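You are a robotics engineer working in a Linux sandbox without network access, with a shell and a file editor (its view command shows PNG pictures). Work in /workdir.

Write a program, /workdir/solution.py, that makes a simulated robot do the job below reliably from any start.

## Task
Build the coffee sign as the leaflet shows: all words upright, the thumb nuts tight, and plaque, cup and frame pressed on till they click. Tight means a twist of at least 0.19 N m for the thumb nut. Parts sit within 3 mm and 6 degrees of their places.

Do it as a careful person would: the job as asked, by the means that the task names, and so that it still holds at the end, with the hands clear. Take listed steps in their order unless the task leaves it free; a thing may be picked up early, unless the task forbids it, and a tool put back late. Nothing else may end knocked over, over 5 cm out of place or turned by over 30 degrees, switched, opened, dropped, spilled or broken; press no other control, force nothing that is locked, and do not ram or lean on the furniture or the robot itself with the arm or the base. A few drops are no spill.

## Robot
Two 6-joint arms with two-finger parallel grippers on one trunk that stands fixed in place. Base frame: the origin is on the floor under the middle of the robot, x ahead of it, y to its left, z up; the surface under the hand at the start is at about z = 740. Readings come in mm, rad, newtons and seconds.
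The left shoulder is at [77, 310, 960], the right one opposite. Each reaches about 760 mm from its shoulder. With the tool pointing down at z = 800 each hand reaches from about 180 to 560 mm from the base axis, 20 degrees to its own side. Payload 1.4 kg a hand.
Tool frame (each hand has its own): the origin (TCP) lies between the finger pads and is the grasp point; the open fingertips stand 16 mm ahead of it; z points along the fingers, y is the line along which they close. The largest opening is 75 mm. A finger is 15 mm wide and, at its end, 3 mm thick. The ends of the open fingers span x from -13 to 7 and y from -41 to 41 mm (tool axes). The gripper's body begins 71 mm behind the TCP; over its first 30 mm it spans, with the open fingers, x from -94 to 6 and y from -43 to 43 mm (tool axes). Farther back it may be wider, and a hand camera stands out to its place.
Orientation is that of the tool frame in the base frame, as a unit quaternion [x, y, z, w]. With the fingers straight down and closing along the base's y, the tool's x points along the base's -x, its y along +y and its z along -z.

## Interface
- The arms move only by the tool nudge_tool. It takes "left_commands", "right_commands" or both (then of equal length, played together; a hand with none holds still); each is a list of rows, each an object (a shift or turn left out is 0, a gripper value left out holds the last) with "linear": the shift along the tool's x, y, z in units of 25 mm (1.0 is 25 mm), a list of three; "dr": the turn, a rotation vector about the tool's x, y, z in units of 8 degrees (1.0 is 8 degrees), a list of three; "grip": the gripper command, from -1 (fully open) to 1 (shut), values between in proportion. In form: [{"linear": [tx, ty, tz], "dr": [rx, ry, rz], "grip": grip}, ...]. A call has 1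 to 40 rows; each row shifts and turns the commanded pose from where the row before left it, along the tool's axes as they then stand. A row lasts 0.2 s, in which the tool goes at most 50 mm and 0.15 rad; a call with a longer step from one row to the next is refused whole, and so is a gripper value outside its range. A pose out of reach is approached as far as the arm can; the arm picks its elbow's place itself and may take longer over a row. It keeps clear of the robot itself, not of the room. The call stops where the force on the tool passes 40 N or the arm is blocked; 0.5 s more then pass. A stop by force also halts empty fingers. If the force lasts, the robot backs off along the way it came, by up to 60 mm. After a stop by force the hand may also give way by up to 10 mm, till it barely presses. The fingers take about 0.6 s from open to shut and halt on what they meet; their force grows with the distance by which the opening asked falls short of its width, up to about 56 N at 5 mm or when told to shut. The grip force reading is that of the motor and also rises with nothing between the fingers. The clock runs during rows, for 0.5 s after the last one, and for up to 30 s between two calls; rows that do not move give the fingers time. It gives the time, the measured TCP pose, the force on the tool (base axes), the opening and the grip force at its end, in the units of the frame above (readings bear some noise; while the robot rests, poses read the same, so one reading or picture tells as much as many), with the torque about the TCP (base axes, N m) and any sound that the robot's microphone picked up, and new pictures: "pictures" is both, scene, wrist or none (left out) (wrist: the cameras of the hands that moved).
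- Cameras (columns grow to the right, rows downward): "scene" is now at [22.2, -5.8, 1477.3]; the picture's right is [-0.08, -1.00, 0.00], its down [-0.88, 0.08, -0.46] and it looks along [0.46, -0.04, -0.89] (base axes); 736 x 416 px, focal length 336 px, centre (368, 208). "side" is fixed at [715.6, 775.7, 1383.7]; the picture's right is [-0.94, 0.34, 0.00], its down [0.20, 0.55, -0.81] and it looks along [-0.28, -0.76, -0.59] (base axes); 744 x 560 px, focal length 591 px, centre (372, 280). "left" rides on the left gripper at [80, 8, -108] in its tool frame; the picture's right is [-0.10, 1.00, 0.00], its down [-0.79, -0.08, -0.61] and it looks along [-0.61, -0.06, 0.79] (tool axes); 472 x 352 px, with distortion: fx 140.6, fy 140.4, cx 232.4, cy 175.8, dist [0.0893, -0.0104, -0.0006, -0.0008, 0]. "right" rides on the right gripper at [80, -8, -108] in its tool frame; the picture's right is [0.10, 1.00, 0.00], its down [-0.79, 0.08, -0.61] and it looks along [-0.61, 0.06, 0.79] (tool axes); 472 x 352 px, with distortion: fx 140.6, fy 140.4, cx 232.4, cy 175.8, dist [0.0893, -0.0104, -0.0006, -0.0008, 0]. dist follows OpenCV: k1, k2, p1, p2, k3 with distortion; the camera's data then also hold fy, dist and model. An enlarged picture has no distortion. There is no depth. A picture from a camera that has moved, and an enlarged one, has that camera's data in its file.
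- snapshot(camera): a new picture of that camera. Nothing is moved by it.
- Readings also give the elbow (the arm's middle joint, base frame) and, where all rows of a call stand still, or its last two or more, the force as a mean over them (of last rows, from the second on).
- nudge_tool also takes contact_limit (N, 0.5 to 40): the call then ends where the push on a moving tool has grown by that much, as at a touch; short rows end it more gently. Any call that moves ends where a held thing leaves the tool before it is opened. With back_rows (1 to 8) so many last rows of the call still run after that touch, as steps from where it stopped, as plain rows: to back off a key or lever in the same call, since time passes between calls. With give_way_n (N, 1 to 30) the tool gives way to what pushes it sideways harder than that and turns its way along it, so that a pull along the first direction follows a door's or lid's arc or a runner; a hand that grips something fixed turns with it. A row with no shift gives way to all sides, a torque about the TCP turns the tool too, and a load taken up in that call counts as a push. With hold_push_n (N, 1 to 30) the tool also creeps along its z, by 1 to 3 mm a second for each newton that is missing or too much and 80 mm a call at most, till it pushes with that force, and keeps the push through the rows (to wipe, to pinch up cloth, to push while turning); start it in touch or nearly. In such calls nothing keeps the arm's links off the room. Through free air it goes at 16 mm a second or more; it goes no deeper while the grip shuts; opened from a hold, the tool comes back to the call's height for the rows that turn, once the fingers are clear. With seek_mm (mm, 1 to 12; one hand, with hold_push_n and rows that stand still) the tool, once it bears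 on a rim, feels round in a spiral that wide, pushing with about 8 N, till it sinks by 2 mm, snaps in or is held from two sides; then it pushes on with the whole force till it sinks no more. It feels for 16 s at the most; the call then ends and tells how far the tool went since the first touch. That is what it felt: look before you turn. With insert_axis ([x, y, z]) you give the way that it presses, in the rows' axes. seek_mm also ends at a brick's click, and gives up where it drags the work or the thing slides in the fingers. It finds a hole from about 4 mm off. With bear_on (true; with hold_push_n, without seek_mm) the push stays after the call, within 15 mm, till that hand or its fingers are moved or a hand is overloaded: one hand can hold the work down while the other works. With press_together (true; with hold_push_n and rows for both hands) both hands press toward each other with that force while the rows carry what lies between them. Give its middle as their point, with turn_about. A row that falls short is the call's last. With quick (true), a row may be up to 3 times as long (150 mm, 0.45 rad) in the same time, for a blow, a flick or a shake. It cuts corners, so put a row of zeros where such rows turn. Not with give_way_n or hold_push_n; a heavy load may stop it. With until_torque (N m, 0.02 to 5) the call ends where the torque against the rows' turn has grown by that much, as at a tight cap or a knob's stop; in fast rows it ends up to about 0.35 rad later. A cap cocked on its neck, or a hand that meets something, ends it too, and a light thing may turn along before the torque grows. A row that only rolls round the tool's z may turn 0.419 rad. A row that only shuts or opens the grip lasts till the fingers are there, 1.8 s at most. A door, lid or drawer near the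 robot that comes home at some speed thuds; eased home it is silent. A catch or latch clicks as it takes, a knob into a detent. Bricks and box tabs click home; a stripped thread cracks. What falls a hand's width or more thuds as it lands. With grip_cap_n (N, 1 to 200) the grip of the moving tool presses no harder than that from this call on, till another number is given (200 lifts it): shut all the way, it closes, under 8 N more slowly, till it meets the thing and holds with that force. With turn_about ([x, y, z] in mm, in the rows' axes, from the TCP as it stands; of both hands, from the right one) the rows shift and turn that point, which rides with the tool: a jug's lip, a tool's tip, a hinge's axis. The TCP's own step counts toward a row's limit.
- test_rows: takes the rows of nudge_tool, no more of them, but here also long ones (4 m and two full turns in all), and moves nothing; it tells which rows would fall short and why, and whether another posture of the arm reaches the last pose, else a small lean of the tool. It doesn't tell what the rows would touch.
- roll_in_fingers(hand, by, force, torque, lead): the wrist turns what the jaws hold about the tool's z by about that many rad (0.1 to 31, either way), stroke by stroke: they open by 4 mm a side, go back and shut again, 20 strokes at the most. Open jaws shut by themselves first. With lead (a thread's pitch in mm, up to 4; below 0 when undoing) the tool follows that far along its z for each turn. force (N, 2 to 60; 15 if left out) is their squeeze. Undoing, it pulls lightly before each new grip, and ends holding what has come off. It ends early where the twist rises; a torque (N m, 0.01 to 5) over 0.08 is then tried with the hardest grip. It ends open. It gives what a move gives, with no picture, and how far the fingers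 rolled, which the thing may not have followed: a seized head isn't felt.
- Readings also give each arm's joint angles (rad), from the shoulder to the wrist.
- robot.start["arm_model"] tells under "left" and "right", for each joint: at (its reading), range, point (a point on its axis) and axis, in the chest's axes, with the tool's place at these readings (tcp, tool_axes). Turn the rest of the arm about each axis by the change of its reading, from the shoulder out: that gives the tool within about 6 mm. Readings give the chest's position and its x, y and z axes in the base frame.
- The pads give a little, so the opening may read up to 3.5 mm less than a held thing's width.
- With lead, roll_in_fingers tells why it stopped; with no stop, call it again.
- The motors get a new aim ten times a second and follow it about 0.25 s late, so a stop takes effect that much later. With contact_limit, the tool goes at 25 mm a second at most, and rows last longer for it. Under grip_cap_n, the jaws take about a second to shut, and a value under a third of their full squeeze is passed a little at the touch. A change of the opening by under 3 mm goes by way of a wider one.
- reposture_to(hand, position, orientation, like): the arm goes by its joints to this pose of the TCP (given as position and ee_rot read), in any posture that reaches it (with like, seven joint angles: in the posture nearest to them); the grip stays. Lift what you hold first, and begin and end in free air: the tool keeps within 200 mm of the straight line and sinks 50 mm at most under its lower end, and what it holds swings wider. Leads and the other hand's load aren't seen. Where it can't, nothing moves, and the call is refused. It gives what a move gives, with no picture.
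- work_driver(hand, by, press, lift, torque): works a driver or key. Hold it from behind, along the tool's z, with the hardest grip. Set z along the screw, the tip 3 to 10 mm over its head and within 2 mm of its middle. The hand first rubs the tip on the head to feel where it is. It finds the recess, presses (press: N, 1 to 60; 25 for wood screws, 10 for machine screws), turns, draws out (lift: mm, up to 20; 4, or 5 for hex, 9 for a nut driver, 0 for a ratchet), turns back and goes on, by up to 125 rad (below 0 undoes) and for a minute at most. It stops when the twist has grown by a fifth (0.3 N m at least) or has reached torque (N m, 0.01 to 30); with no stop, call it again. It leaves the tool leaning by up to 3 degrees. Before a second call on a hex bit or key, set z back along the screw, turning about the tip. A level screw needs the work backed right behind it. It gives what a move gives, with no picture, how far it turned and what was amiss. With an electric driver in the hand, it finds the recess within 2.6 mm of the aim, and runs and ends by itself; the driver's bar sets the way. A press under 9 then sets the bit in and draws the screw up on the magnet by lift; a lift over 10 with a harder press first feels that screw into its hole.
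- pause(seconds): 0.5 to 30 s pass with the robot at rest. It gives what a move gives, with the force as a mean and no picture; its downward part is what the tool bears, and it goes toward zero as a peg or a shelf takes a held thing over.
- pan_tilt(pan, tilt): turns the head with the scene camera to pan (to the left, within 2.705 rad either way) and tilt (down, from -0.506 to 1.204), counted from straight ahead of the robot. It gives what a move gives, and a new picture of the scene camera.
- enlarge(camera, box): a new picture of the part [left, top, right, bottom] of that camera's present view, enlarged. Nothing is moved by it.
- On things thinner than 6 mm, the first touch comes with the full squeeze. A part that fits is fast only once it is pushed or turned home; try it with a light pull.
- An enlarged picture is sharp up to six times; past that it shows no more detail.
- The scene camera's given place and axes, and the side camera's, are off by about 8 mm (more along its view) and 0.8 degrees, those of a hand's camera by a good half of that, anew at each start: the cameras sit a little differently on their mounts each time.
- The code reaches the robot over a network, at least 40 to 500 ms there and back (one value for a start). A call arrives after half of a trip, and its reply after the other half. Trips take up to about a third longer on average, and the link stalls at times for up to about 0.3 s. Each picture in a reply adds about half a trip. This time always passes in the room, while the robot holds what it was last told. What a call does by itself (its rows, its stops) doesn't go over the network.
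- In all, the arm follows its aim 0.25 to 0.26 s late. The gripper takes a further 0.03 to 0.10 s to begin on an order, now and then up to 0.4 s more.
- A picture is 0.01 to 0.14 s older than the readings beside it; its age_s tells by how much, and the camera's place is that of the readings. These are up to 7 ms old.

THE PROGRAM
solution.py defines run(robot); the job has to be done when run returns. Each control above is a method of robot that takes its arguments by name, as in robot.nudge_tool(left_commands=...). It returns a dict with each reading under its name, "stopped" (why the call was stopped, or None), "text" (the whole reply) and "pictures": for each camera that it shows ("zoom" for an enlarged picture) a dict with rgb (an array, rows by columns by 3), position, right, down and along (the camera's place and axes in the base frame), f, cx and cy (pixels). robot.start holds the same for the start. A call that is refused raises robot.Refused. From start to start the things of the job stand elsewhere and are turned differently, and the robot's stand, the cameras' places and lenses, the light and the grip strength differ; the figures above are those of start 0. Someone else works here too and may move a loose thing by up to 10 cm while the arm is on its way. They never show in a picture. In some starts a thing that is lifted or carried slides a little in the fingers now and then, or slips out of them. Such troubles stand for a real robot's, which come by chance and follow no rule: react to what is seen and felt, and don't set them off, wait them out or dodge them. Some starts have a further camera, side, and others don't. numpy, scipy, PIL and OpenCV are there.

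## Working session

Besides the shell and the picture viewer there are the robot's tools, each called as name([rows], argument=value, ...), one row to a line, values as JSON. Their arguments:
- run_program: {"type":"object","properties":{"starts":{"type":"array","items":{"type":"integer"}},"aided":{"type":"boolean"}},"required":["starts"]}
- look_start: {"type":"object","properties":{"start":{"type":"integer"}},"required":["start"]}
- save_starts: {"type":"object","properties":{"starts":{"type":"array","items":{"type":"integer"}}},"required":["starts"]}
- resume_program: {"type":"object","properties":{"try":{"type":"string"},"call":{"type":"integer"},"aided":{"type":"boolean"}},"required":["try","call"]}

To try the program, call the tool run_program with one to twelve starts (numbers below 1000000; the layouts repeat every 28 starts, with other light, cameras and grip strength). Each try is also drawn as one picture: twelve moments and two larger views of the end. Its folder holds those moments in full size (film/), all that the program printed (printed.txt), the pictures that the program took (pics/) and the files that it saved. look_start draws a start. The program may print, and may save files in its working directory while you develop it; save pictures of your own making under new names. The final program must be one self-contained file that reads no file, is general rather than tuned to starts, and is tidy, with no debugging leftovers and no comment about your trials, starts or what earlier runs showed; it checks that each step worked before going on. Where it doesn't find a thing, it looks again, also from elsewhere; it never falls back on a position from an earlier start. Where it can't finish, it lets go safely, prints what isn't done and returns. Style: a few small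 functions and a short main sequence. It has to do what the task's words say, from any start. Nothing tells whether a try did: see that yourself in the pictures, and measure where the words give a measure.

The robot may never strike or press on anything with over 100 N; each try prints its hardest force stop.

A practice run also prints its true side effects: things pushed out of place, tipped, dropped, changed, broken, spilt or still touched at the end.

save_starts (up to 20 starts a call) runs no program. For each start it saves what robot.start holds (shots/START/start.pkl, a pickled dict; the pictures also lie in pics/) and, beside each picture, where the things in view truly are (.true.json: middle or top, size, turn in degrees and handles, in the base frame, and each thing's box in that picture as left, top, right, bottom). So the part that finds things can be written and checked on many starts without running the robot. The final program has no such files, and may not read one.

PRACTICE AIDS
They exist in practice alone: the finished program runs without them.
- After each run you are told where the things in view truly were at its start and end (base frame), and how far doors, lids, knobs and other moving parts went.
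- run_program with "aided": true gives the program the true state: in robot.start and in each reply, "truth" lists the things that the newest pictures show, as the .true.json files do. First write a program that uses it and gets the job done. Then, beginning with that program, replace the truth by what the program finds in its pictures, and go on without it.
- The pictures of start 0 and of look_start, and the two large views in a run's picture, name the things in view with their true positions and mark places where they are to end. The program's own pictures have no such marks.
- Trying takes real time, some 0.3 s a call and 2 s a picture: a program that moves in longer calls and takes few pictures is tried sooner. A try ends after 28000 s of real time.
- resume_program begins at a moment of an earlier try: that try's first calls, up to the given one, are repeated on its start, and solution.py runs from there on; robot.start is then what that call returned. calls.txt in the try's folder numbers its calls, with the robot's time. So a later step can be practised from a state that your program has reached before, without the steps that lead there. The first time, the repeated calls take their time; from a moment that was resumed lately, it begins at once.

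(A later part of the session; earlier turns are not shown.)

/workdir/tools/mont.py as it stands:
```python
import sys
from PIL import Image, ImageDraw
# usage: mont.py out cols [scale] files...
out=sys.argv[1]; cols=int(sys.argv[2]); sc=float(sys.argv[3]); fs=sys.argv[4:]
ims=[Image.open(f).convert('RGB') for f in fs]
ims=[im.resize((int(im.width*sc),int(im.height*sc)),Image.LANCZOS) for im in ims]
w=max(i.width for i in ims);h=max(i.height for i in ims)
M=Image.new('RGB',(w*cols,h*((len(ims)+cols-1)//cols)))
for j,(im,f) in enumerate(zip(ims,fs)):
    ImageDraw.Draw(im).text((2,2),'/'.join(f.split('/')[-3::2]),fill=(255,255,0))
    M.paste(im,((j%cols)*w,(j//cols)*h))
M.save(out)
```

```bash
cd /workdir && cat src/i_find.py src/l_survey.py
```

```text
# ---------------------------------------------------------------- finding things

# What a guess at a shape may turn out to be: the shape, a further turn in degrees, and an allowance for faint edges.
READINGS = {BOARD: [(BOARD, 0, 0), (BOARD, 180, 0)],
            TAG: [(TAG, 0, 0), (TAG, 180, 0)],
            CUP: [(CUP, yaw, 0) for yaw in range(0, 360, 90)],
            NUT: [(NUT, 0, 0), (NUT_UPSIDE_DOWN, 0, 0.08), *((NUT_ON_RIM, yaw, -0.04) for yaw in range(0, 360, 20))]}


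def colours_at(views, points):
    """The colours that the views, blended, show at a two-dimensional array of points, and where any shows them."""
    image, total = 0, 0
    for view in views:
        pixels = view.project(points)
        weight = np.maximum(np.minimum(pixels - 1, view.size - 2 - pixels), 0).prod(-1, keepdims=True)
        image, total = image + weight * sample(view.image, pixels), total + weight
    return np.float32(image / (total + 1e-9)), total[..., 0] > 0


class Overview:
    """Pictures from above, joined into maps of edges and of what stands out from the table."""

    def __init__(self, views, height=THICK):
        ground = np.moveaxis(np.indices(MAP_SIZE), 0, -1) * CELL + MAP_CORNER
        image, shown = colours_at(views, np.dstack([ground, np.full(MAP_SIZE, TABLE + height)]))
        self.views, image, shown = views, cv2.GaussianBlur(image, (0, 0), 0.7), ndimage.minimum_filter(shown, 7)
        dx, dy = np.gradient(np.log(image + 12), axis=(0, 1))
        slopes = np.float32([length(dx * np.cos(a) + dy * np.sin(a)) * shown for a in np.arange(12) * np.pi / 12])
        self.contrast = slopes.max(0)
        self.edges = np.tanh(np.maximum(np.roll(slopes, 6, axis=0) - slopes, 0) / 0.08)
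        warm, light = warmth(image), lightness(image)
        self.warm = np.clip((warm - ndimage.grey_opening(warm, 37) - 0.04) / 0.1, 0, 1)
        self.light = np.clip((light - ndimage.uniform_filter(light, 31)) / 0.15, 0, 1)

    def fill(self, shape):
        """A map of where the colours are those of a shape."""
        return {BOARD: 1 - self.light, PLAQUE: self.light, NUT: np.maximum(self.warm, self.light)}.get(shape, self.warm)

    def standing(self, body, known):
        """How much a body looks like a thing that lies on the plain table, rather than like a detail of another."""
        around = footprints([body], 30) & ~footprints([body, *known], 12)
        inside = self.fill(body.shape)[ndimage.binary_erosion(footprints([body]))]
        return 0.7 * inside.sum() / (inside.size + 1) - 0.45 * (self.contrast[around] > 0.1).sum() / (around.sum() + 1)

    def guesses(self, shape, area):
        """Poses within an area at which the outline of a shape's top lies on edges, the likeliest first."""
        rim = np.flatnonzero((shape.upper[:, 2] > 0.99) & (abs(shape.lower[:, 2]) < 0.1) & (shape.solid >= 0))
        sparse = np.cumsum(1 / (shape.lower[rim] @ shape.lower[rim].T > 0.8).sum(1) ** 0.6)
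        rim = rim[np.searchsorted(sparse, np.linspace(0, sparse[-1], 36))]
        (rows, columns), pad = ndimage.find_objects(np.uint8(area))[0], 90
        maps = np.pad([*self.edges, self.fill(shape)], ((0, 0), (pad, pad), (pad, pad)))

        def mean_under(points, layers):
            shifts = (points[:, :2] / CELL).round().astype(int) + pad
            return sum(maps[k, i:, j:][rows, columns] for k, (i, j) in zip(layers, shifts)) / len(shifts)

        scores, yaws = np.zeros((2, *MAP_SIZE), np.float32)
        for yaw in np.arange(0, np.pi * (2 if shape in (TAG, CUP) else 1), 3.2 / length(shape.outline).max()):
            points, steps = (apply(flat(0, 0, yaw, 0), vectors[rim]) for vectors in (shape.points, shape.steps))
            ways = (np.arctan2(steps[:, 1], steps[:, 0]) * 12 / np.pi).round().astype(int) % 12
            inside = (0.82 if shape is BOARD else 0.7) * points[::4]
            score = mean_under(points, ways) * (0.3 + mean_under(inside, [-1] * len(inside)))
            yaws[rows, columns][score > scores[rows, columns]] = yaw
            scores[rows, columns] = np.maximum(scores[rows, columns], score)
        peaks = np.argwhere((scores == ndimage.maximum_filter(scores, 9)) & (scores > 0.3) & area)
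        for peak in peaks[np.argsort(-scores[tuple(peaks.T)])]:
            yield flat(*(peak * CELL + MAP_CORNER), yaws[tuple(peak)])

    def verify(self, shape, guess, known, riders=()):
        """Fits a shape, with the things that ride on it, near a guess. Returns how well it fits, and its body."""
        body = Body(guess, shape)
        bodies = [body, *(Body(rider.local, rider.shape, body) for rider in riders)]
        doubt = spread((6, 6, 10), (1, 1, 8)) if shape is BOARD else sliding(6, 8)
        quality = Fit(self.views, bodies, {body: doubt}, known, reach=10).quality(body)
        body.local = self.at_height(body.local, TABLE)
        return quality, body

    def at_height(self, place, z):
        """A place laid flat and moved along the line of sight to a height."""
        ray = (place - self.views[0].camera.pose)[:3, 3]
        return flat(*(place[:2, 3] + ray[:2] * (z - place[2, 3]) / ray[2]), yaw_of(place), z)

    def identify(self, shape, guess, known, riders):
        """The best of the readings of a guess: its quality and its body."""
        trials = [(*self.verify(form, guess @ flat(0, 0, yaw * DEG, 0), known, riders), allowance)
                  for form, yaw, allowance in READINGS.get(shape, [(shape, 0, 0)])]
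        return max(((quality + allowance, body) for quality, body, allowance in trials), key=lambda pair: pair[0])

    def sightlines(self, things):
        """The directions in which the edges of some things are seen."""
        eye = self.views[0].camera.pose[:3, 3]
        return unit(np.vstack([apply(t.pose, t.shape.points[t.shape.edges_seen(apply(inv(t.pose), eye))[0]]) - eye
                               for t in things]))

    def perched(self, shape, known):
        """Qualities and bodies for a shape that may have fallen on the known things, and lie there aslant."""
        heights, explained = height_map(known), KDTree(self.sightlines(known))

        def is_new(body):
            return (explained.query(self.sightlines([body]))[0] > 0.003).mean() > 0.5

        higher = Overview(self.views, THICK + 18)
        guesses = (raised(guess, 18) for guess in higher.guesses(shape, footprints(known, 30)))
        for guess in itertools.islice((guess for guess in guesses if is_new(Body(guess, shape))), 6):
            body = self.identify(shape, guess, [], ())[1]
            for reach in (16, 8):
                places = [self.at_height(body.local, TABLE + z) for z in range(38, 0, -3)]
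                rests = [resting(body.shape, place, heights) for place in places]
                body.local = rests[np.argmin(abs(np.subtract(rests, places)[:, 2, 3]))]
                quality = Fit(self.views, [body], {body: spread((4, 4, 1), (2, 2, 5))}, known, reach).quality(body)
            note("  perched", SHAPE_NAMES()[body.shape], quality, is_new(body), tw(body.pose))  #DEV
            if is_new(body):
                yield quality, body

    def find(self, things, area, known, riders=()):
        """Bodies for things of one shape: where they were last seen, or else within an area, clear of known things."""
        shape, count, found, chosen = things[0].shape, len(things), [], []
        last = [flat(*thing.local[:2, 3], yaw_of(thing.local)) for thing in things if thing.local[2, 3] > TABLE / 2]
        for guess in itertools.chain(last, self.guesses(shape, area & ~footprints(known, 8))):
            if not footprints([body for quality, body in found if quality > CERTAIN], 4)[cells(guess[:, 3])]:
                found.append(self.identify(shape, guess, known, riders))
            if sum(quality > CERTAIN for quality, _ in found) == count or len(found) > 4 * count + 8:
                break
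        found = [(quality, body) for quality, body in found if clear_of(known, body)]
        if last and known and sum(quality > CERTAIN for quality, _ in found) < count:
            found += [(quality - 0.12, body) for quality, body in self.perched(shape, known)]
        for quality, body in sorted(found, key=lambda pair: -pair[0] - self.standing(pair[1], known)):
            if quality > SEEN and clear_of(chosen, body):
                chosen.append(body)
                body.q = quality  #DEV
        note("  find", count, [(SHAPE_NAMES()[b.shape], round(b.q, 2), *tw(b.pose)[[0, 1, 5]].round()) for b in chosen[:count + 1]])  #DEV
        return chosen[:count]

    def clutter(self, things):
        """Heights for what else stands on the table: patches of dense, bold edges, the taller the wider they are."""
        contrast = self.contrast * ~footprints(things, 18)
        bold = np.uint8(ndimage.uniform_filter(np.float32(contrast > 0.3), 25) > 0.12)
        busy = (contrast > 0.1) * grown(bold, 66)
        solid = (1 - grown(1 - grown(busy, 36), 36)) * ~footprints(things, 14)
        depth = CELL * cv2.distanceTransform(solid, cv2.DIST_L2, 3)
        depth *= grown(np.uint8(depth > 30), 50)
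        return TABLE + np.clip(np.minimum(3 * (depth - 3), 16 + 1.5 * depth), 0, 200)


def reassign(things, costs):
    """Deals the poses of like things out anew; costs has a row for each thing and a column for each pose."""
    poses = [things[k].local for k in optimize.linear_sum_assignment(np.reshape(costs, [len(things)] * 2))[1]]
    for thing, local in zip(things, poses):
        thing.local = local


def read_tags(views, tags, bodies):
    """Which of the tags each body is: FF has letters lighter than its ground, and EE is the reddest."""
    face, looks = np.dstack([*np.mgrid[-25:25, -45:25], np.full((50, 70), TAG_THICK)]), []
    for body in bodies:
        colours = colours_at(views, apply(body.pose, face))[0]
        light, (red, green, _) = lightness(colours), np.median(colours, (0, 1)) + 1
        looks.append({"CO tag": 0, "FF tag": 5 * (light.mean() - np.median(light)), "EE tag": red / green - 1.33})
    note("  tags", [[round(float(v), 2) for v in look.values()] for look in looks])  #DEV
    return [tags[k] for k in optimize.linear_sum_assignment([[-look[tag.name] for tag in tags] for look in looks])[1]]


def read_plaque(views, plaque):
    """Turns the plaque's pose round if its words run the other way."""
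    ways = [plaque.local, plaque.local @ flat(0, 0, np.pi, 0)]
    spots = prism(PLAQUE_INK, THICK)[:, None] + prism(circle(0, 0, 1, 8), 0)
    note("  ink", [lightness(colours_at(views, apply(way, spots))[0]).mean() for way in ways])  #DEV
    plaque.local = min(ways, key=lambda way: lightness(colours_at(views, apply(way, spots))[0]).mean())


# ---------------------------------------------------------------- surveying

def viewpoints(bench):
    """Sets of pictures of the table: from the head, from the head turned aside, and from each hand."""
    for pan in (0, 0.3, -0.3):
        bench.head.parent.local = camera_pose(bench.robot.pan_tilt(pan=pan, tilt=1.03)["pictures"]["scene"])
        yield [bench.head.enlarge([(u, v), (u + 0.6, v + 0.34)]) for u in (-0.8, -0.27, 0.26) for v in (-0.3, 0)]
    for arm in bench.arms if bench.board in bench.things else ():
        bench.visit(arm, flat(260, 260 * arm.side, 0, TABLE + 220) @ FINGERS_DOWN)
        bench.look(arm)
        yield [arm.camera.enlarge([(u, v), (u + 1.1, v + 0.8)]) for u in (-1.05, -0.05) for v in (-0.85, -0.15)]


def recognise(bench, views):
    """Adds to the known things those that are missing and show in these pictures."""
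    overview, board = Overview(views), bench.board
    area = np.zeros(MAP_SIZE, np.uint8)
    stamp(area, rectangle(160, 840, -660, 660), 1)
    area = (area > 0) & (bench.fixtures < TABLE + 20)
    for shape in (BOARD, TAG, LONG_RAIL, PLAQUE, SHORT_RAIL, CUP, NUT):
        missing = [thing for thing in (board, *bench.parts)
                   if thing.shape is shape and thing.parent is None and thing not in bench.things]
        riders = [part for part in bench.parts if part.parent in missing]
        found = overview.find(missing, area, bench.things, riders) if missing else []
        if found and shape is TAG:
            missing = read_tags(views, missing, found)
        for thing, body in zip(missing, found):
            thing.local, thing.shape = body.pose, body.shape
            bench.things += [thing, *riders]
        if board not in bench.things:
            return
        if shape in (BOARD, NUT) and views[0].camera is bench.head:
            doubts = {thing: sliding(3, 2) if bench.tabletop.any() else sliding(40, 4)
                      for thing in (board, *bench.loose())}
            fit = (  #DEV
            Fit(views, bench.things, {bench.head: spread(8, 0.8), **doubts}, reach=14 if shape is BOARD else 5)
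            )  #DEV
            note("  head", tw(bench.head.local), shot(fit, views, "") if shape is NUT else "", " ".join(f"{t.name}:{fit.support(t):.2f}" for t in bench.things if t.parent or t is board))  #DEV
            overview = Overview(views)
        if found and shape is PLAQUE:
            read_plaque(views, *missing)


def holes_on_top(bench, rail):
    """Whether the head sees dark spots on a rail where its holes would be if it lay upside down."""
    for arm in bench.arms:
        bench.park(arm)
    view, dips = bench.head.view_of(apply(rail.pose, rail.shape.corners), 25), []
    for x in RAIL_HOLES[rail.shape]:
        patch = np.dstack([*np.mgrid[x - 18:x + 19, -5:6], np.full((37, 11), THICK)])
        profile = lightness(colours_at([view], apply(rail.pose, patch))[0]).mean(1)
        dips.append((ndimage.grey_closing(profile, 13) - profile).max())
    note("  dips", np.array(dips))  #DEV
    return np.mean(dips) > 0.25


def survey(bench):
    """Draws the arms aside and finds the board and all loose parts anew."""
    for arm in bench.arms:
        bench.park(arm)
    held = [arm.held for arm in bench.arms if arm.held]
    for part in bench.loose():
        part.shape = part.upright
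    bench.things = []
    for views in viewpoints(bench):
        recognise(bench, views)
        if bench.things and not bench.tabletop.any():
            hull = np.zeros(MAP_SIZE, np.uint8)
            stamp(hull, np.vstack([apply(thing.pose, thing.shape.corners) for thing in bench.things]), 1)
            bench.tabletop = grown(hull, 10) > 0
            bench.fixtures = np.maximum(bench.fixtures, Overview(views, 0).clutter(bench.things))
        if len(bench.things + held) > len(bench.parts):
            break
    bench.things += held
```

```bash
cd /workdir && cat src/k_bench.py src/d_fit.py
```

```text
# ---------------------------------------------------------------- keeping track of things

WIDE = [(-1.25, -1.2), (1.25, 0.66)]       # the part of a hand camera's view that shows the table
CERTAIN, SURE, SEEN = 0.8, 0.68, 0.45     # shares of a thing's edges that a picture has to confirm


class Part(Body):
    """A part of the sign: loose without a parent, else in a hand or on the board."""

    def __init__(self, name, shape, seats):
        super().__init__(np.eye(4), shape, name=name)
        self.upright, self.seats, self.done = shape, seats, False


class Bench:
    """The arms, the kit and what is known of the table. things lists those of the kit whose places are known."""

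    def __init__(self, robot):
        self.clicks = []        # what has been heard of the part in work: it snaps in, and may pop out again
        self.robot, self.arms = robot, [Arm(robot, hand, self.clicks) for hand in ("left", "right")]
        self.board, self.parts, self.things = Body(np.eye(4), BOARD, name="board"), [Part(*p) for p in PARTS], []
        self.head = Camera(robot, "scene", robot.start["pictures"]["scene"], np.eye(4), Body(np.eye(4)))
        self.fixtures = height_map([Body(np.eye(4), PLATE)])     # heights of what is not part of the kit
        self.tabletop = np.zeros(MAP_SIZE, bool)
        self.retries, self.rail_fell = 0, False

    def loose(self, shape=None):
        return [part for part in self.parts
                if part in self.things and part.parent is None and shape in (None, part.shape)]

    def heights(self, without=None):
        return np.maximum(height_map([thing for thing in self.things if thing is not without]), self.fixtures)

    def way(self, arm, target):
        """Joint angles that lead to a pose, the hand drawn in and lifted as far as it takes to clear everything."""
        heights, points = grown(self.heights(without=arm.held), 16), hand_points(arm.opening)
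        if arm.held:
            points = np.r_[points, apply(arm.held.local, arm.held.shape.points[::4])]
        if apply(target, points)[:, 2].min() < TABLE + 15:
            raise Failure(f"the {arm.hand} hand or its load would meet the table")
        start, end = joints_for(arm.side, arm.aim), arm.joints_at(target)
        ways = []
        for draw in (0.02, 0.05, 0.1, 0.17, 0.25, 0.35, 0.5, 0.75):
            over = np.clip([start, end] + draw * np.array([0, -1, 0.4, 0.6, 0, 0]), *(JOINT_RANGES + (0.02, -0.02)).T)
            room = headroom(heights, np.array(arm.route(np.linspace(*over, 12))), points).min()
            ways.append((room, [start, *over, end]))
            if room > 25:
                break
        return max(ways, key=lambda way: way[0])[1]

    def travel(self, arm, target):
        """Takes a hand to a pose, setting out anew where a joint's end has cut the way short."""
        for _ in range(4):
            arm.play, arm.aim = np.eye(4), arm.read
            if arm.follow(arm.route(self.way(arm, target))):
                break
            if arm.reply["stopped"]:
                raise Failure(f"the {arm.hand} arm was stopped on its way")

    def park(self, arm):
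        if not arm.parked:
            x, yaw, z = (310, 0, 960) if arm.held else (135, 70 * DEG, 990)     # a load has to clear the shoulder
            self.travel(arm, flat(x, 505 * arm.side, yaw * arm.side, z) @ FINGERS_DOWN)
            arm.parked = True

    def visit(self, arm, target):
        """Takes a hand to a pose with the other one out of the way."""
        self.park(self.arms[arm is self.arms[0]])
        self.travel(arm, target)

    def look(self, arm, doubts=(), close_up=None, from_above=None):
        """Fits the hand and all things to a picture from the hand.

        doubts holds the covariances of things that may be off; of the points close_up the hand takes a further
        picture, and the head of the points from_above.
        """
        views, screens, doubt = [arm.camera.enlarge(WIDE)], arm.hull, arm.forecast()[1]
        free = {thing: sliding(0.5, 0.5) for thing in self.things if thing.parent is None}
        if close_up is not None:
            views.append(arm.camera.view_of(close_up, 12))
        if from_above is not None:
            views.append(self.head.view_of(from_above, 25))
            views[-1].screens, free[self.head] = arm.limbs(), spread(0.3, 0.05)
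        before = arm.tool.pose  #DEV
        if np.trace(doubt[:3, :3]) > 12:
            for share in (1, 0.3):
                search(views[0], self.things, arm.tool, share * doubt, screens)
        fit = self.best_fit(views, free | {arm.tool: doubt}, dict(doubts), screens)
        if all(fit.support(thing) > SEEN for thing in doubts):
            arm.learn(fit.covariance(arm.tool))
        note(" look", arm.hand, shot(fit, views, "look"), tw(inv(before) @ arm.tool.pose), " ".join(f"{t.name}:{fit.support(t):.2f}" for t in self.things if fit.extent(t) > 80 and (fit.support(t) < 0.6 or t in dict(doubts))))  #DEV
        for thing in doubts:
            if fit.support(thing) < SEEN:
                raise Failure(f"the {thing.name} is not where it should be")
        return fit

    def best_fit(self, views, free, doubts, screens):
        """Fits from the expected poses, then more and more widely while things are left in doubt."""
        priors, trials = {body: body.local for body in free | doubts}, []
        for width, reach, roam, enough in ((1, 7, 0, 0.93), (6, 18, 0, SURE), (4, 7, 12, 0)):
            restore_poses(priors)
            for thing, doubt in doubts.items() if roam else ():
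                search(views[0], self.things, thing, roam * doubt, screens)
            fit = Fit(views, self.things, free | {thing: width * doubts[thing] for thing in doubts}, screens, reach)
            qualities = [fit.quality(thing) for thing in doubts]
            trials.append((sum(qualities) - 0.025 * len(trials), fit, {body: body.local for body in priors}))
            if all(quality > enough for quality in qualities):
                break
        _, fit, poses = max(trials, key=lambda trial: trial[0])
        if fit is not trials[0][1] or len(trials) > 2: note("  poor", [round(t[0], 2) for t in trials])  #DEV
        restore_poses(poses)
        return fit

    def calibrate(self, arm):
        """Finds where the camera sits on the hand, from the fingertips, and then how the arm's readings err."""
        x, y = self.board.pose[:2, 3]
        stands = [flat(0.3 * x + ahead, 0.3 * y + aside * arm.side, yaw * DEG * arm.side, TABLE + height) @ FINGERS_DOWN
                  for ahead, aside, yaw, height in [(220, 260, 0, 110), (320, 200, -95, 100), (200, 30, -10, 120)]]
        views = []
        for stand in stands:
            self.visit(arm, stand)
            views.append(arm.camera.view_of(np.vstack([apply(t.pose, t.shape.corners) for t in arm.tips]), 14))
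        given, trials = arm.camera.local, []
        for view in views:
            arm.camera.local = given
            search(view, arm.tips, arm.camera, spread(4, 0.01))
            fit = Fit(views, arm.tips, {arm.camera: spread(4, 0.01)}, arm.hull, reach=4)
            trials.append((sum(map(fit.support, arm.tips)), arm.camera.local))
            note("mount", shot(fit, views, "m"), trials[-1][0], (arm.camera.local - given)[:3, 3])  #DEV
        arm.camera.local = max(trials, key=lambda trial: trial[0])[1]
        for stand in reversed(stands):
            self.visit(arm, stand)
            self.look(arm)


# ---------------------------------------------------------------- fitting models to pictures

class Body:
    """Something with a pose, relative to its parent if it has one, and maybe with a shape."""

    def __init__(self, local, shape=None, parent=None, name=""):
        self.local, self.shape, self.parent, self.name = local, shape, parent, name

    @property
    def pose(self):
        return self.local if self.parent is None else self.parent.pose @ self.local

    def come_loose(self):
        self.local, self.parent = self.pose, None

    def rides_on(self, other):
        return self is other or (self.parent is not None and self.parent.rides_on(other))


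def restore_poses(poses):
    for body, local in poses.items():
        body.local = local


def camera_pose(picture):
    T = np.eye(4)
    T[:3, :3] = Rotation.from_matrix(np.c_[picture["right"], picture["down"], picture["along"]]).as_matrix()
    T[:3, 3] = picture["position"]
    return T


def sample(image, pixels):
    """The image's values at a two-dimensional array of pixel positions."""
    return cv2.remap(image, pixels.astype(np.float32), None, cv2.INTER_LINEAR, borderMode=cv2.BORDER_REPLICATE)


class View:
    """An undistorted picture together with the body of the camera that took it."""

    def __init__(self, picture, camera):
        self.camera, self.f, self.screens = camera, picture["f"], []
        self.centre = np.array([picture["cx"], picture["cy"]]) - 0.5
        self.image = cv2.GaussianBlur(np.float32(picture["rgb"]), (0, 0), 0.7)
        self.size = np.array(self.image.shape[1::-1])

    def project(self, points):
        p = apply(inv(self.camera.pose), points)
        return self.f * p[..., :2] / np.maximum(p[..., 2:], 1e-3) + self.centre

    def contains(self, pixels, border=4):
        return ((pixels > border) & (pixels < self.size - 1 - border)).all(-1)


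def warmth(colour):
    return np.log((colour[..., 0] + 12) / (colour[..., 2] + 12))


def lightness(colour):
    return np.log(colour.mean(-1) + 12)


class Trace:
    """A body's visible edge points in one view, each with the picture's edges that lie across it."""

    def __init__(self, view, body, others):
        self.view, self.body = view, body
        shape, T, eye = body.shape, body.pose, view.camera.pose[:3, 3]
        seen, outer = shape.edges_seen(apply(inv(T), eye))
        points = apply(T, shape.points[seen])
        keep = view.contains(view.project(points))
        for other in others:
            if other is not body and keep.any():
                back = inv(other.pose)
                keep[keep] = ~other.shape.hides(apply(back, eye), apply(back, points[keep] + (0, 0, 0.6)), 0.4)
        seen, outer, points = seen[keep], outer[keep], points[keep]
        self.seen, self.pixels = seen, view.project(points)
        along = view.project(points + shape.steps[seen] @ T[:3, :3].T) - self.pixels
        self.span = np.minimum(length(along), 8)
        outward = np.where(outer[:, None] & (shape.solid[seen, None] >= 0),
                           shape.lower[seen] + shape.upper[seen], shape.lower[seen])
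        outward = view.project(points + 0.1 * outward @ T[:3, :3].T) - self.pixels
        self.across = unit(along) @ np.array([[0, 1], [-1, 0]])
        self.across *= np.where((self.across * outward).sum(1) < 0, -1, 1)[:, None]
        self.span *= np.where(shape.shade[seen] == DARK, np.where(shape.points[seen, 2] < 1, 0.1, 0.5), 1)
        self.span *= outer | (shape.shade[seen] != FINGER)
        self.shade = np.where(outer | (shape.solid[seen] < 0), shape.shade[seen], PLAIN)

    def find_edges(self, reach):
        """Sets offsets and merits: where the strongest few edges cross each point's normal, and how good they are."""
        steps = np.arange(-reach, reach + 1.0)
        line = self.pixels[:, None] + steps[:, None] * self.across[:, None]
        side = (self.across @ np.array([[0, 1.2], [-1.2, 0]]))[:, None]
        colour = sum(sample(self.view.image, line + k * side) for k in (-1, 0, 1)) / 3
        slope = length(np.gradient(colour, axis=1))
        inner, outer = np.roll(colour, 2, axis=1), np.roll(colour, -2, axis=1)
        warmer, lighter = warmth(inner) - warmth(outer), lightness(inner) - lightness(outer)
        if (self.shade == WARM).any():
            usual = np.median(warmth(colour[self.shade == WARM, reach - 3]))
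            warmer = np.minimum(warmer, warmth(inner) - usual + 0.25)
        cue = np.choose(self.shade[:, None],
                        [warmer / 0.08, 0.7 - lighter, np.maximum(lighter, warmer) / 0.08, 0.7 + lighter, 1])
        contrast = (slope - np.minimum(np.roll(slope, 3, axis=1), np.roll(slope, -3, axis=1))) / (length(colour) + 40)
        merit = contrast ** 2 / (contrast ** 2 + 0.03 ** 2) * np.clip(cue, 0.15, 1)
        merit *= (slope == ndimage.maximum_filter1d(slope, 5, axis=1)) & (abs(steps) < reach - 1)
        before, after = np.roll(slope, 1, axis=1), np.roll(slope, -1, axis=1)
        fine = np.clip(0.5 * (after - before) / np.maximum(2 * slope - before - after, 1e-6), -0.5, 0.5)
        best = np.argsort(-merit, axis=1)[:, :5]
        self.offsets = np.take_along_axis(steps + fine, best, axis=1)
        self.merits = np.take_along_axis(merit, best, axis=1)

    def points(self):
        return apply(self.body.pose, self.body.shape.points[self.seen])

    def match(self, blur):
        """For each point the distance to its likeliest edge (px), and the belief that it has one."""
        moved = ((self.view.project(self.points()) - self.pixels) * self.across).sum(1)
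        gaps = self.offsets - moved[:, None]
        odds = self.merits * np.exp(-0.5 * (gaps / blur) ** 2)
        best = np.arange(len(gaps)), odds.argmax(1)
        return gaps[best], odds[best] / (odds[best] + 0.15) * 1.15

    def slopes(self, mover, way):
        """How far each point goes along a way in the picture (px) for each of a body's six small motions."""
        sign = self.body.rides_on(mover) - self.view.camera.rides_on(mover)
        if not sign:
            return np.zeros((len(way), 6))
        camera, points = self.view.camera.pose, self.points()
        p = apply(inv(camera), points)
        pull = np.c_[way, -(way * p[:, :2]).sum(1) / p[:, 2]] * self.view.f / p[:, 2:]
        pull = pull @ camera[:3, :3].T @ mover.pose[:3, :3]
        return sign * np.c_[pull, np.cross(apply(inv(mover.pose), points), pull)]


def traces_of(views, bodies, screens):
    traces = [Trace(view, body, [*bodies, *screens, *view.screens]) for view in views for body in bodies]
    return [trace for trace in traces if len(trace.seen)]


def search(view, bodies, mover, doubt, screens=()):
    """Coarse alignment: tries many poses of one body and keeps that whose outlines part the colours best."""
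    traces = [t for t in traces_of([view], bodies, screens) if t.body.rides_on(mover) != view.camera.rides_on(mover)]
    if not traces:
        return
    pixels, across, shade, span = (np.concatenate([getattr(t, key) for t in traces])
                                   for key in ("pixels", "across", "shade", "span"))
    flow = np.stack([np.vstack([t.slopes(mover, way + 0 * t.pixels) for t in traces]) for way in np.eye(2)], 1)
    random, root = np.random.default_rng(0), np.linalg.cholesky(doubt)
    odds = span * (shade != PLAIN) + 1e-6
    some = random.choice(len(odds), 250, p=odds / odds.sum())
    fields = np.dstack([warmth(view.image), lightness(view.image)])
    tries = random.normal(size=(4000, 6)) * 1.3
    for blur in (8, 8, 5, 5, 3, 3, 2, 1.5):
        soft = cv2.GaussianBlur(fields, (0, 0), blur)
        moved = pixels[some] + np.einsum("pak,tk->tpa", flow[some] @ root, tries, optimize=True)
        steps = sample(soft, moved - blur * across[some]) - sample(soft, moved + blur * across[some])
        steps = np.tanh((steps * np.float32([(8, 0), (0, -4), (6, 4), (0, 0), (0, 4)])[shade[some]]).sum(2))
        scores = np.where(shade[some] == FINGER, abs(steps), steps).mean(1) - 0.004 * (tries ** 2).sum(1)
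        best = tries[np.argsort(-scores)[:60]]
        parents, plus, minus = best[random.integers(len(best), size=(3, 1200))]
        tries = np.r_[best, parents + (plus - minus) * random.uniform(0, 0.7, (1200, 1))]
    mover.local = mover.local @ untwist(root @ best[0])


class Fit:
    """Moves the free bodies till the models' edges lie on the pictures' edges.

    free gives each body that may move the covariance (in its own axes) of its present pose;
    screens only hide things; reach is how far off the edges may be at first (px).
    """

    def __init__(self, views, bodies, free, screens=(), reach=12):
        self.free = list(free)
        self.priors = [body.local.copy() for body in free]
        self.information = self.firmness = linalg.block_diag(*map(inv, free.values()))
        blur = reach / 2
        while True:
            self.traces = traces_of(views, bodies, screens)
            for trace in self.traces:
                trace.find_edges(int(2.5 * blur) + 4)
            for shrink in (1, 1, 0.8, 0.65, 0.5) if free else ():
                self.step(max(blur * shrink, 0.8))
            if blur <= 1.5:
                break
            blur = max(blur / 2.5, 1.0)

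    def step(self, blur):
        drift = np.concatenate([twist(inv(prior) @ body.local) for prior, body in zip(self.priors, self.free)])
        self.information, pull = self.firmness, -self.firmness @ drift
        for trace in self.traces:
            gaps, belief = trace.match(blur)
            slopes = np.hstack([trace.slopes(body, trace.across) for body in self.free])
            weighted = slopes.T * belief * trace.span / (8 * blur ** 2)
            self.information, pull = self.information + weighted @ slopes, pull + weighted @ gaps
        for body, six in zip(self.free, np.linalg.solve(self.information, pull).reshape(-1, 6)):
            body.local = body.local @ untwist(six)

    def support(self, body):
        """The share of the visible edges of a body, and of what rides on it, that the pictures confirm."""
        traces = [t for t in self.traces if t.body.rides_on(body)]
        return sum(t.match(1.0)[1] @ t.span for t in traces) / (sum(t.span.sum() for t in traces) + 10)

    def quality(self, body):
        """Half the support, half how much of the body's outline has the right colours, its sides counting alike."""
        shares = np.zeros((2, 4))
        for t in self.traces:
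            if t.body.rides_on(body):
                x, y, _ = (body.shape.upper + body.shape.lower)[t.seen].T
                sides, spans = (np.arctan2(y, x) * 2 / np.pi).round().astype(int) % 4, t.span * (t.shade != PLAIN)
                shares += np.bincount(sides, spans * (t.match(1.2)[1] > 0.75), 4), np.bincount(sides, spans, 4)
        return (self.support(body) + np.average(shares[0] / (shares[1] + 1), weights=np.clip(shares[1], 1, 20))) / 2

    def extent(self, body): return sum(t.span.sum() for t in self.traces if t.body is body)  #DEV
    def covariance(self, body):
        k = 6 * self.free.index(body)
        return np.linalg.inv(self.information)[k:k + 6, k:k + 6]


def spread(shift, turn):
    """The covariance of a pose that may be off by so many mm and degrees."""
    return np.diag(np.r_[np.ones(3) * shift, np.ones(3) * turn * DEG] ** 2)


def sliding(shift, turn):
    """The spread of a thing that lies flat on the table."""
    return spread((shift, shift, 0.001), (0.0001, 0.0001, turn))
```

```bash
cd /workdir && python3 tools/mont.py /tmp/m.png 2 1 runs/043_start176/dbg/044a.jpg runs/043_start176/dbg/042a.jpg runs/043_start176/dbg/033a.jpg runs/043_start176/dbg/034a.jpg; tools/lg 043_start176 perched | grep -n -A400 'fetch EE tag' | cut -c1-170 | head -70
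```

```text
74:fetch EE tag 1.08 0.48 4.34
75-reach EE tag left [596.45 395.21 -73.64] [-0. -22.82] -20.0
76- look left #30 [0.88 -0.89 1.32 -0.02 0.09 -0.02] EE tag:0.86
77- off [-2.42 -0.17 36.09]
78- look left #31 [-0.7 0.26 -0.3 -0.06 0.09 0.04] EE tag:0.89
79- off [0.82 1.22 1.67]
80- down [0.36 0.54 1.56] [-0.1 0. 0.8]
81- gripped 54.8 [0.4 -0.4 2.5]
82-STOP stopped in row 9 (left hand): the held thing left the tool; the commanded pose is now the measured one
83-MISHAP the EE tag slipped out of the fingers
84- find 1 [('BOARD', 0.9, 446.0, 59.0, -96.0)]
85- head [-0.39 -2.78 -5.29 0.04 0.17 -0.11] board:0.89 CO tag:0.89 FF tag:0.93
86- find 1 [('TAG', 0.49, 526.0, 373.0, -80.0)]
87- tags [[0.0, -0.39, 0.38]]
88- find 2 [('LONG_RAIL', 0.7, 499.0, -188.0, 3.0), ('LONG_RAIL', 0.67, 461.0, -126.0, 175.0), ('LONG_RAIL', 0.48, 484.0, -174.0, 3.0)]
89- find 1 [('PLAQUE', 0.98, 275.0, 106.0, -67.0)]
90- ink [4.727506, 5.34369]
91- find 2 [('SHORT_RAIL', 0.81, 484.0, -233.0, 175.0), ('SHORT_RAIL', 0.75, 554.0, -295.0, 9.0)]
92- find 1 [('CUP', 0.8, 347.0, -331.0, 64.0)]
93- find 3 [('NUT', 0.89, 360.0, 338.0, 4.0), ('NUT', 0.83, 297.0, 276.0, 56.0), ('NUT_ON_RIM', 0.58, 455.0, 41.0, -99.0), ('NUT_ON_RIM', 0.57, 457.0, 65.0, -101.0)]
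94- head [1.28 -2.79 -5.46 0.04 0.07 -0.09] #32 board:0.89 CO tag:0.91 FF tag:0.93
95:fetch EE tag 0.16 1.81 2.42
96-reach EE tag left [525.98 373.56 -80.41] [-0. -20.93] -10.0
97- poor [0.49, 0.49, 0.47]
98- look left #33 [0.29 -1.13 0.02 0.29 0.11 -0.03] EE tag:0.53
99- off [1.17 0.45 34.9 ]
100- poor [0.41, 0.4, 0.38]
101- look left #34 [-0.66 0.81 1.09 -0.06 0.03 -0.16] EE tag:0.42
102-MISHAP the EE tag is not where it should be
103- find 1 [('BOARD', 0.9, 446.0, 59.0, -95.0)]
104- head [0.44 -2.88 -5.25 0.04 0.13 -0.19] board:0.89 CO tag:0.89 FF tag:0.93
105- find 1 [('TAG', 0.49, 525.0, 373.0, -80.0)]
106- tags [[0.0, -0.38, 0.38]]
107- find 2 [('LONG_RAIL', 0.67, 461.0, -126.0, 175.0), ('LONG_RAIL', 0.7, 499.0, -188.0, 3.0)]
108- find 1 [('PLAQUE', 0.98, 275.0, 106.0, -67.0)]
109- ink [4.7273846, 5.342381]
110- find 2 [('SHORT_RAIL', 0.81, 484.0, -233.0, 175.0), ('SHORT_RAIL', 0.74, 554.0, -295.0, 9.0)]
111- find 1 [('CUP', 0.8, 347.0, -331.0, 64.0)]
112- find 3 [('NUT', 0.9, 360.0, 337.0, 4.0), ('NUT', 0.84, 297.0, 275.0, 55.0), ('NUT_ON_RIM', 0.59, 455.0, 40.0, -99.0), ('NUT_ON_RIM', 0.58, 457.0, 65.0, -101.0)]
113- head [2.31 -2.9 -5.41 0.04 0.01 -0.17] #35 board:0.89 CO tag:0.91 FF tag:0.92
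114:fetch EE tag 0.6 1.99 2.65
115-reach EE tag left [525.45 373.52 -80.41] [-0. -20.93] -10.0
116- poor [0.49, 0.48, 0.48]
117- look left #36 [0.36 -0.89 -0.26 0.24 0.07 -0.04] EE tag:0.51
118- off [-1.73 1.36 35.05]
119- poor [0.41, 0.4, 0.37]
120- look left #37 [-0.63 0.83 1.02 -0.08 0.02 -0.13] EE tag:0.44
121-MISHAP the EE tag is not where it should be
122- find 1 [('BOARD', 0.9, 446.0, 59.0, -95.0)]
123- head [1.35 -3.01 -5.19 0.04 0.08 -0.28] board:0.89 CO tag:0.89 FF tag:0.93
124- find 1 [('TAG', 0.48, 525.0, 373.0, -80.0)]
125- tags [[0.0, -0.39, 0.38]]
126- find 2 [('LONG_RAIL', 0.67, 461.0, -127.0, 176.0), ('LONG_RAIL', 0.7, 500.0, -188.0, 3.0)]
127- find 1 [('PLAQUE', 0.97, 275.0, 105.0, -67.0)]
128- ink [4.7284884, 5.3416815]
129- find 2 [('SHORT_RAIL', 0.82, 485.0, -233.0, 175.0), ('SHORT_RAIL', 0.75, 555.0, -295.0, 10.0)]
130- find 1 [('CUP', 0.79, 348.0, -332.0, 64.0)]
131- find 3 [('NUT', 0.9, 359.0, 337.0, 4.0), ('NUT', 0.86, 296.0, 275.0, 51.0), ('NUT_ON_RIM', 0.58, 455.0, 40.0, -99.0), ('NUT_ON_RIM', 0.58, 457.0, 65.0, -99.0)]
132- head [3.15 -3.03 -5.34 0.04 -0.04 -0.26] #38 board:0.89 CO tag:0.91 FF tag:0.93
133:fetch EE tag 0.88 3.43 7.14
134-reach EE tag left [525.01 373.53 -80.19] [-0. -20.93] -10.0
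135- poor [0.45, 0.43, 0.42]
136- look left #39 [0.71 -0.66 -0.01 0.16 0.1 0. ] EE tag:0.47
137- off [-2.14 3.62 32.57]
138- poor [0.42, 0.4, 0.38]
139- look left #40 [-1.01 0.44 0.93 0.04 0.04 -0.19] EE tag:0.44
140-MISHAP the EE tag is not where it should be
141- find 1 [('BOARD', 0.9, 446.0, 59.0, -95.0)]
142- head [2.3 -3.11 -5.11 0.04 0.02 -0.36] board:0.89 CO tag:0.89 FF tag:0.93
143- find 1 [('TAG', 0.52, 524.0, 374.0, -80.0)]
```

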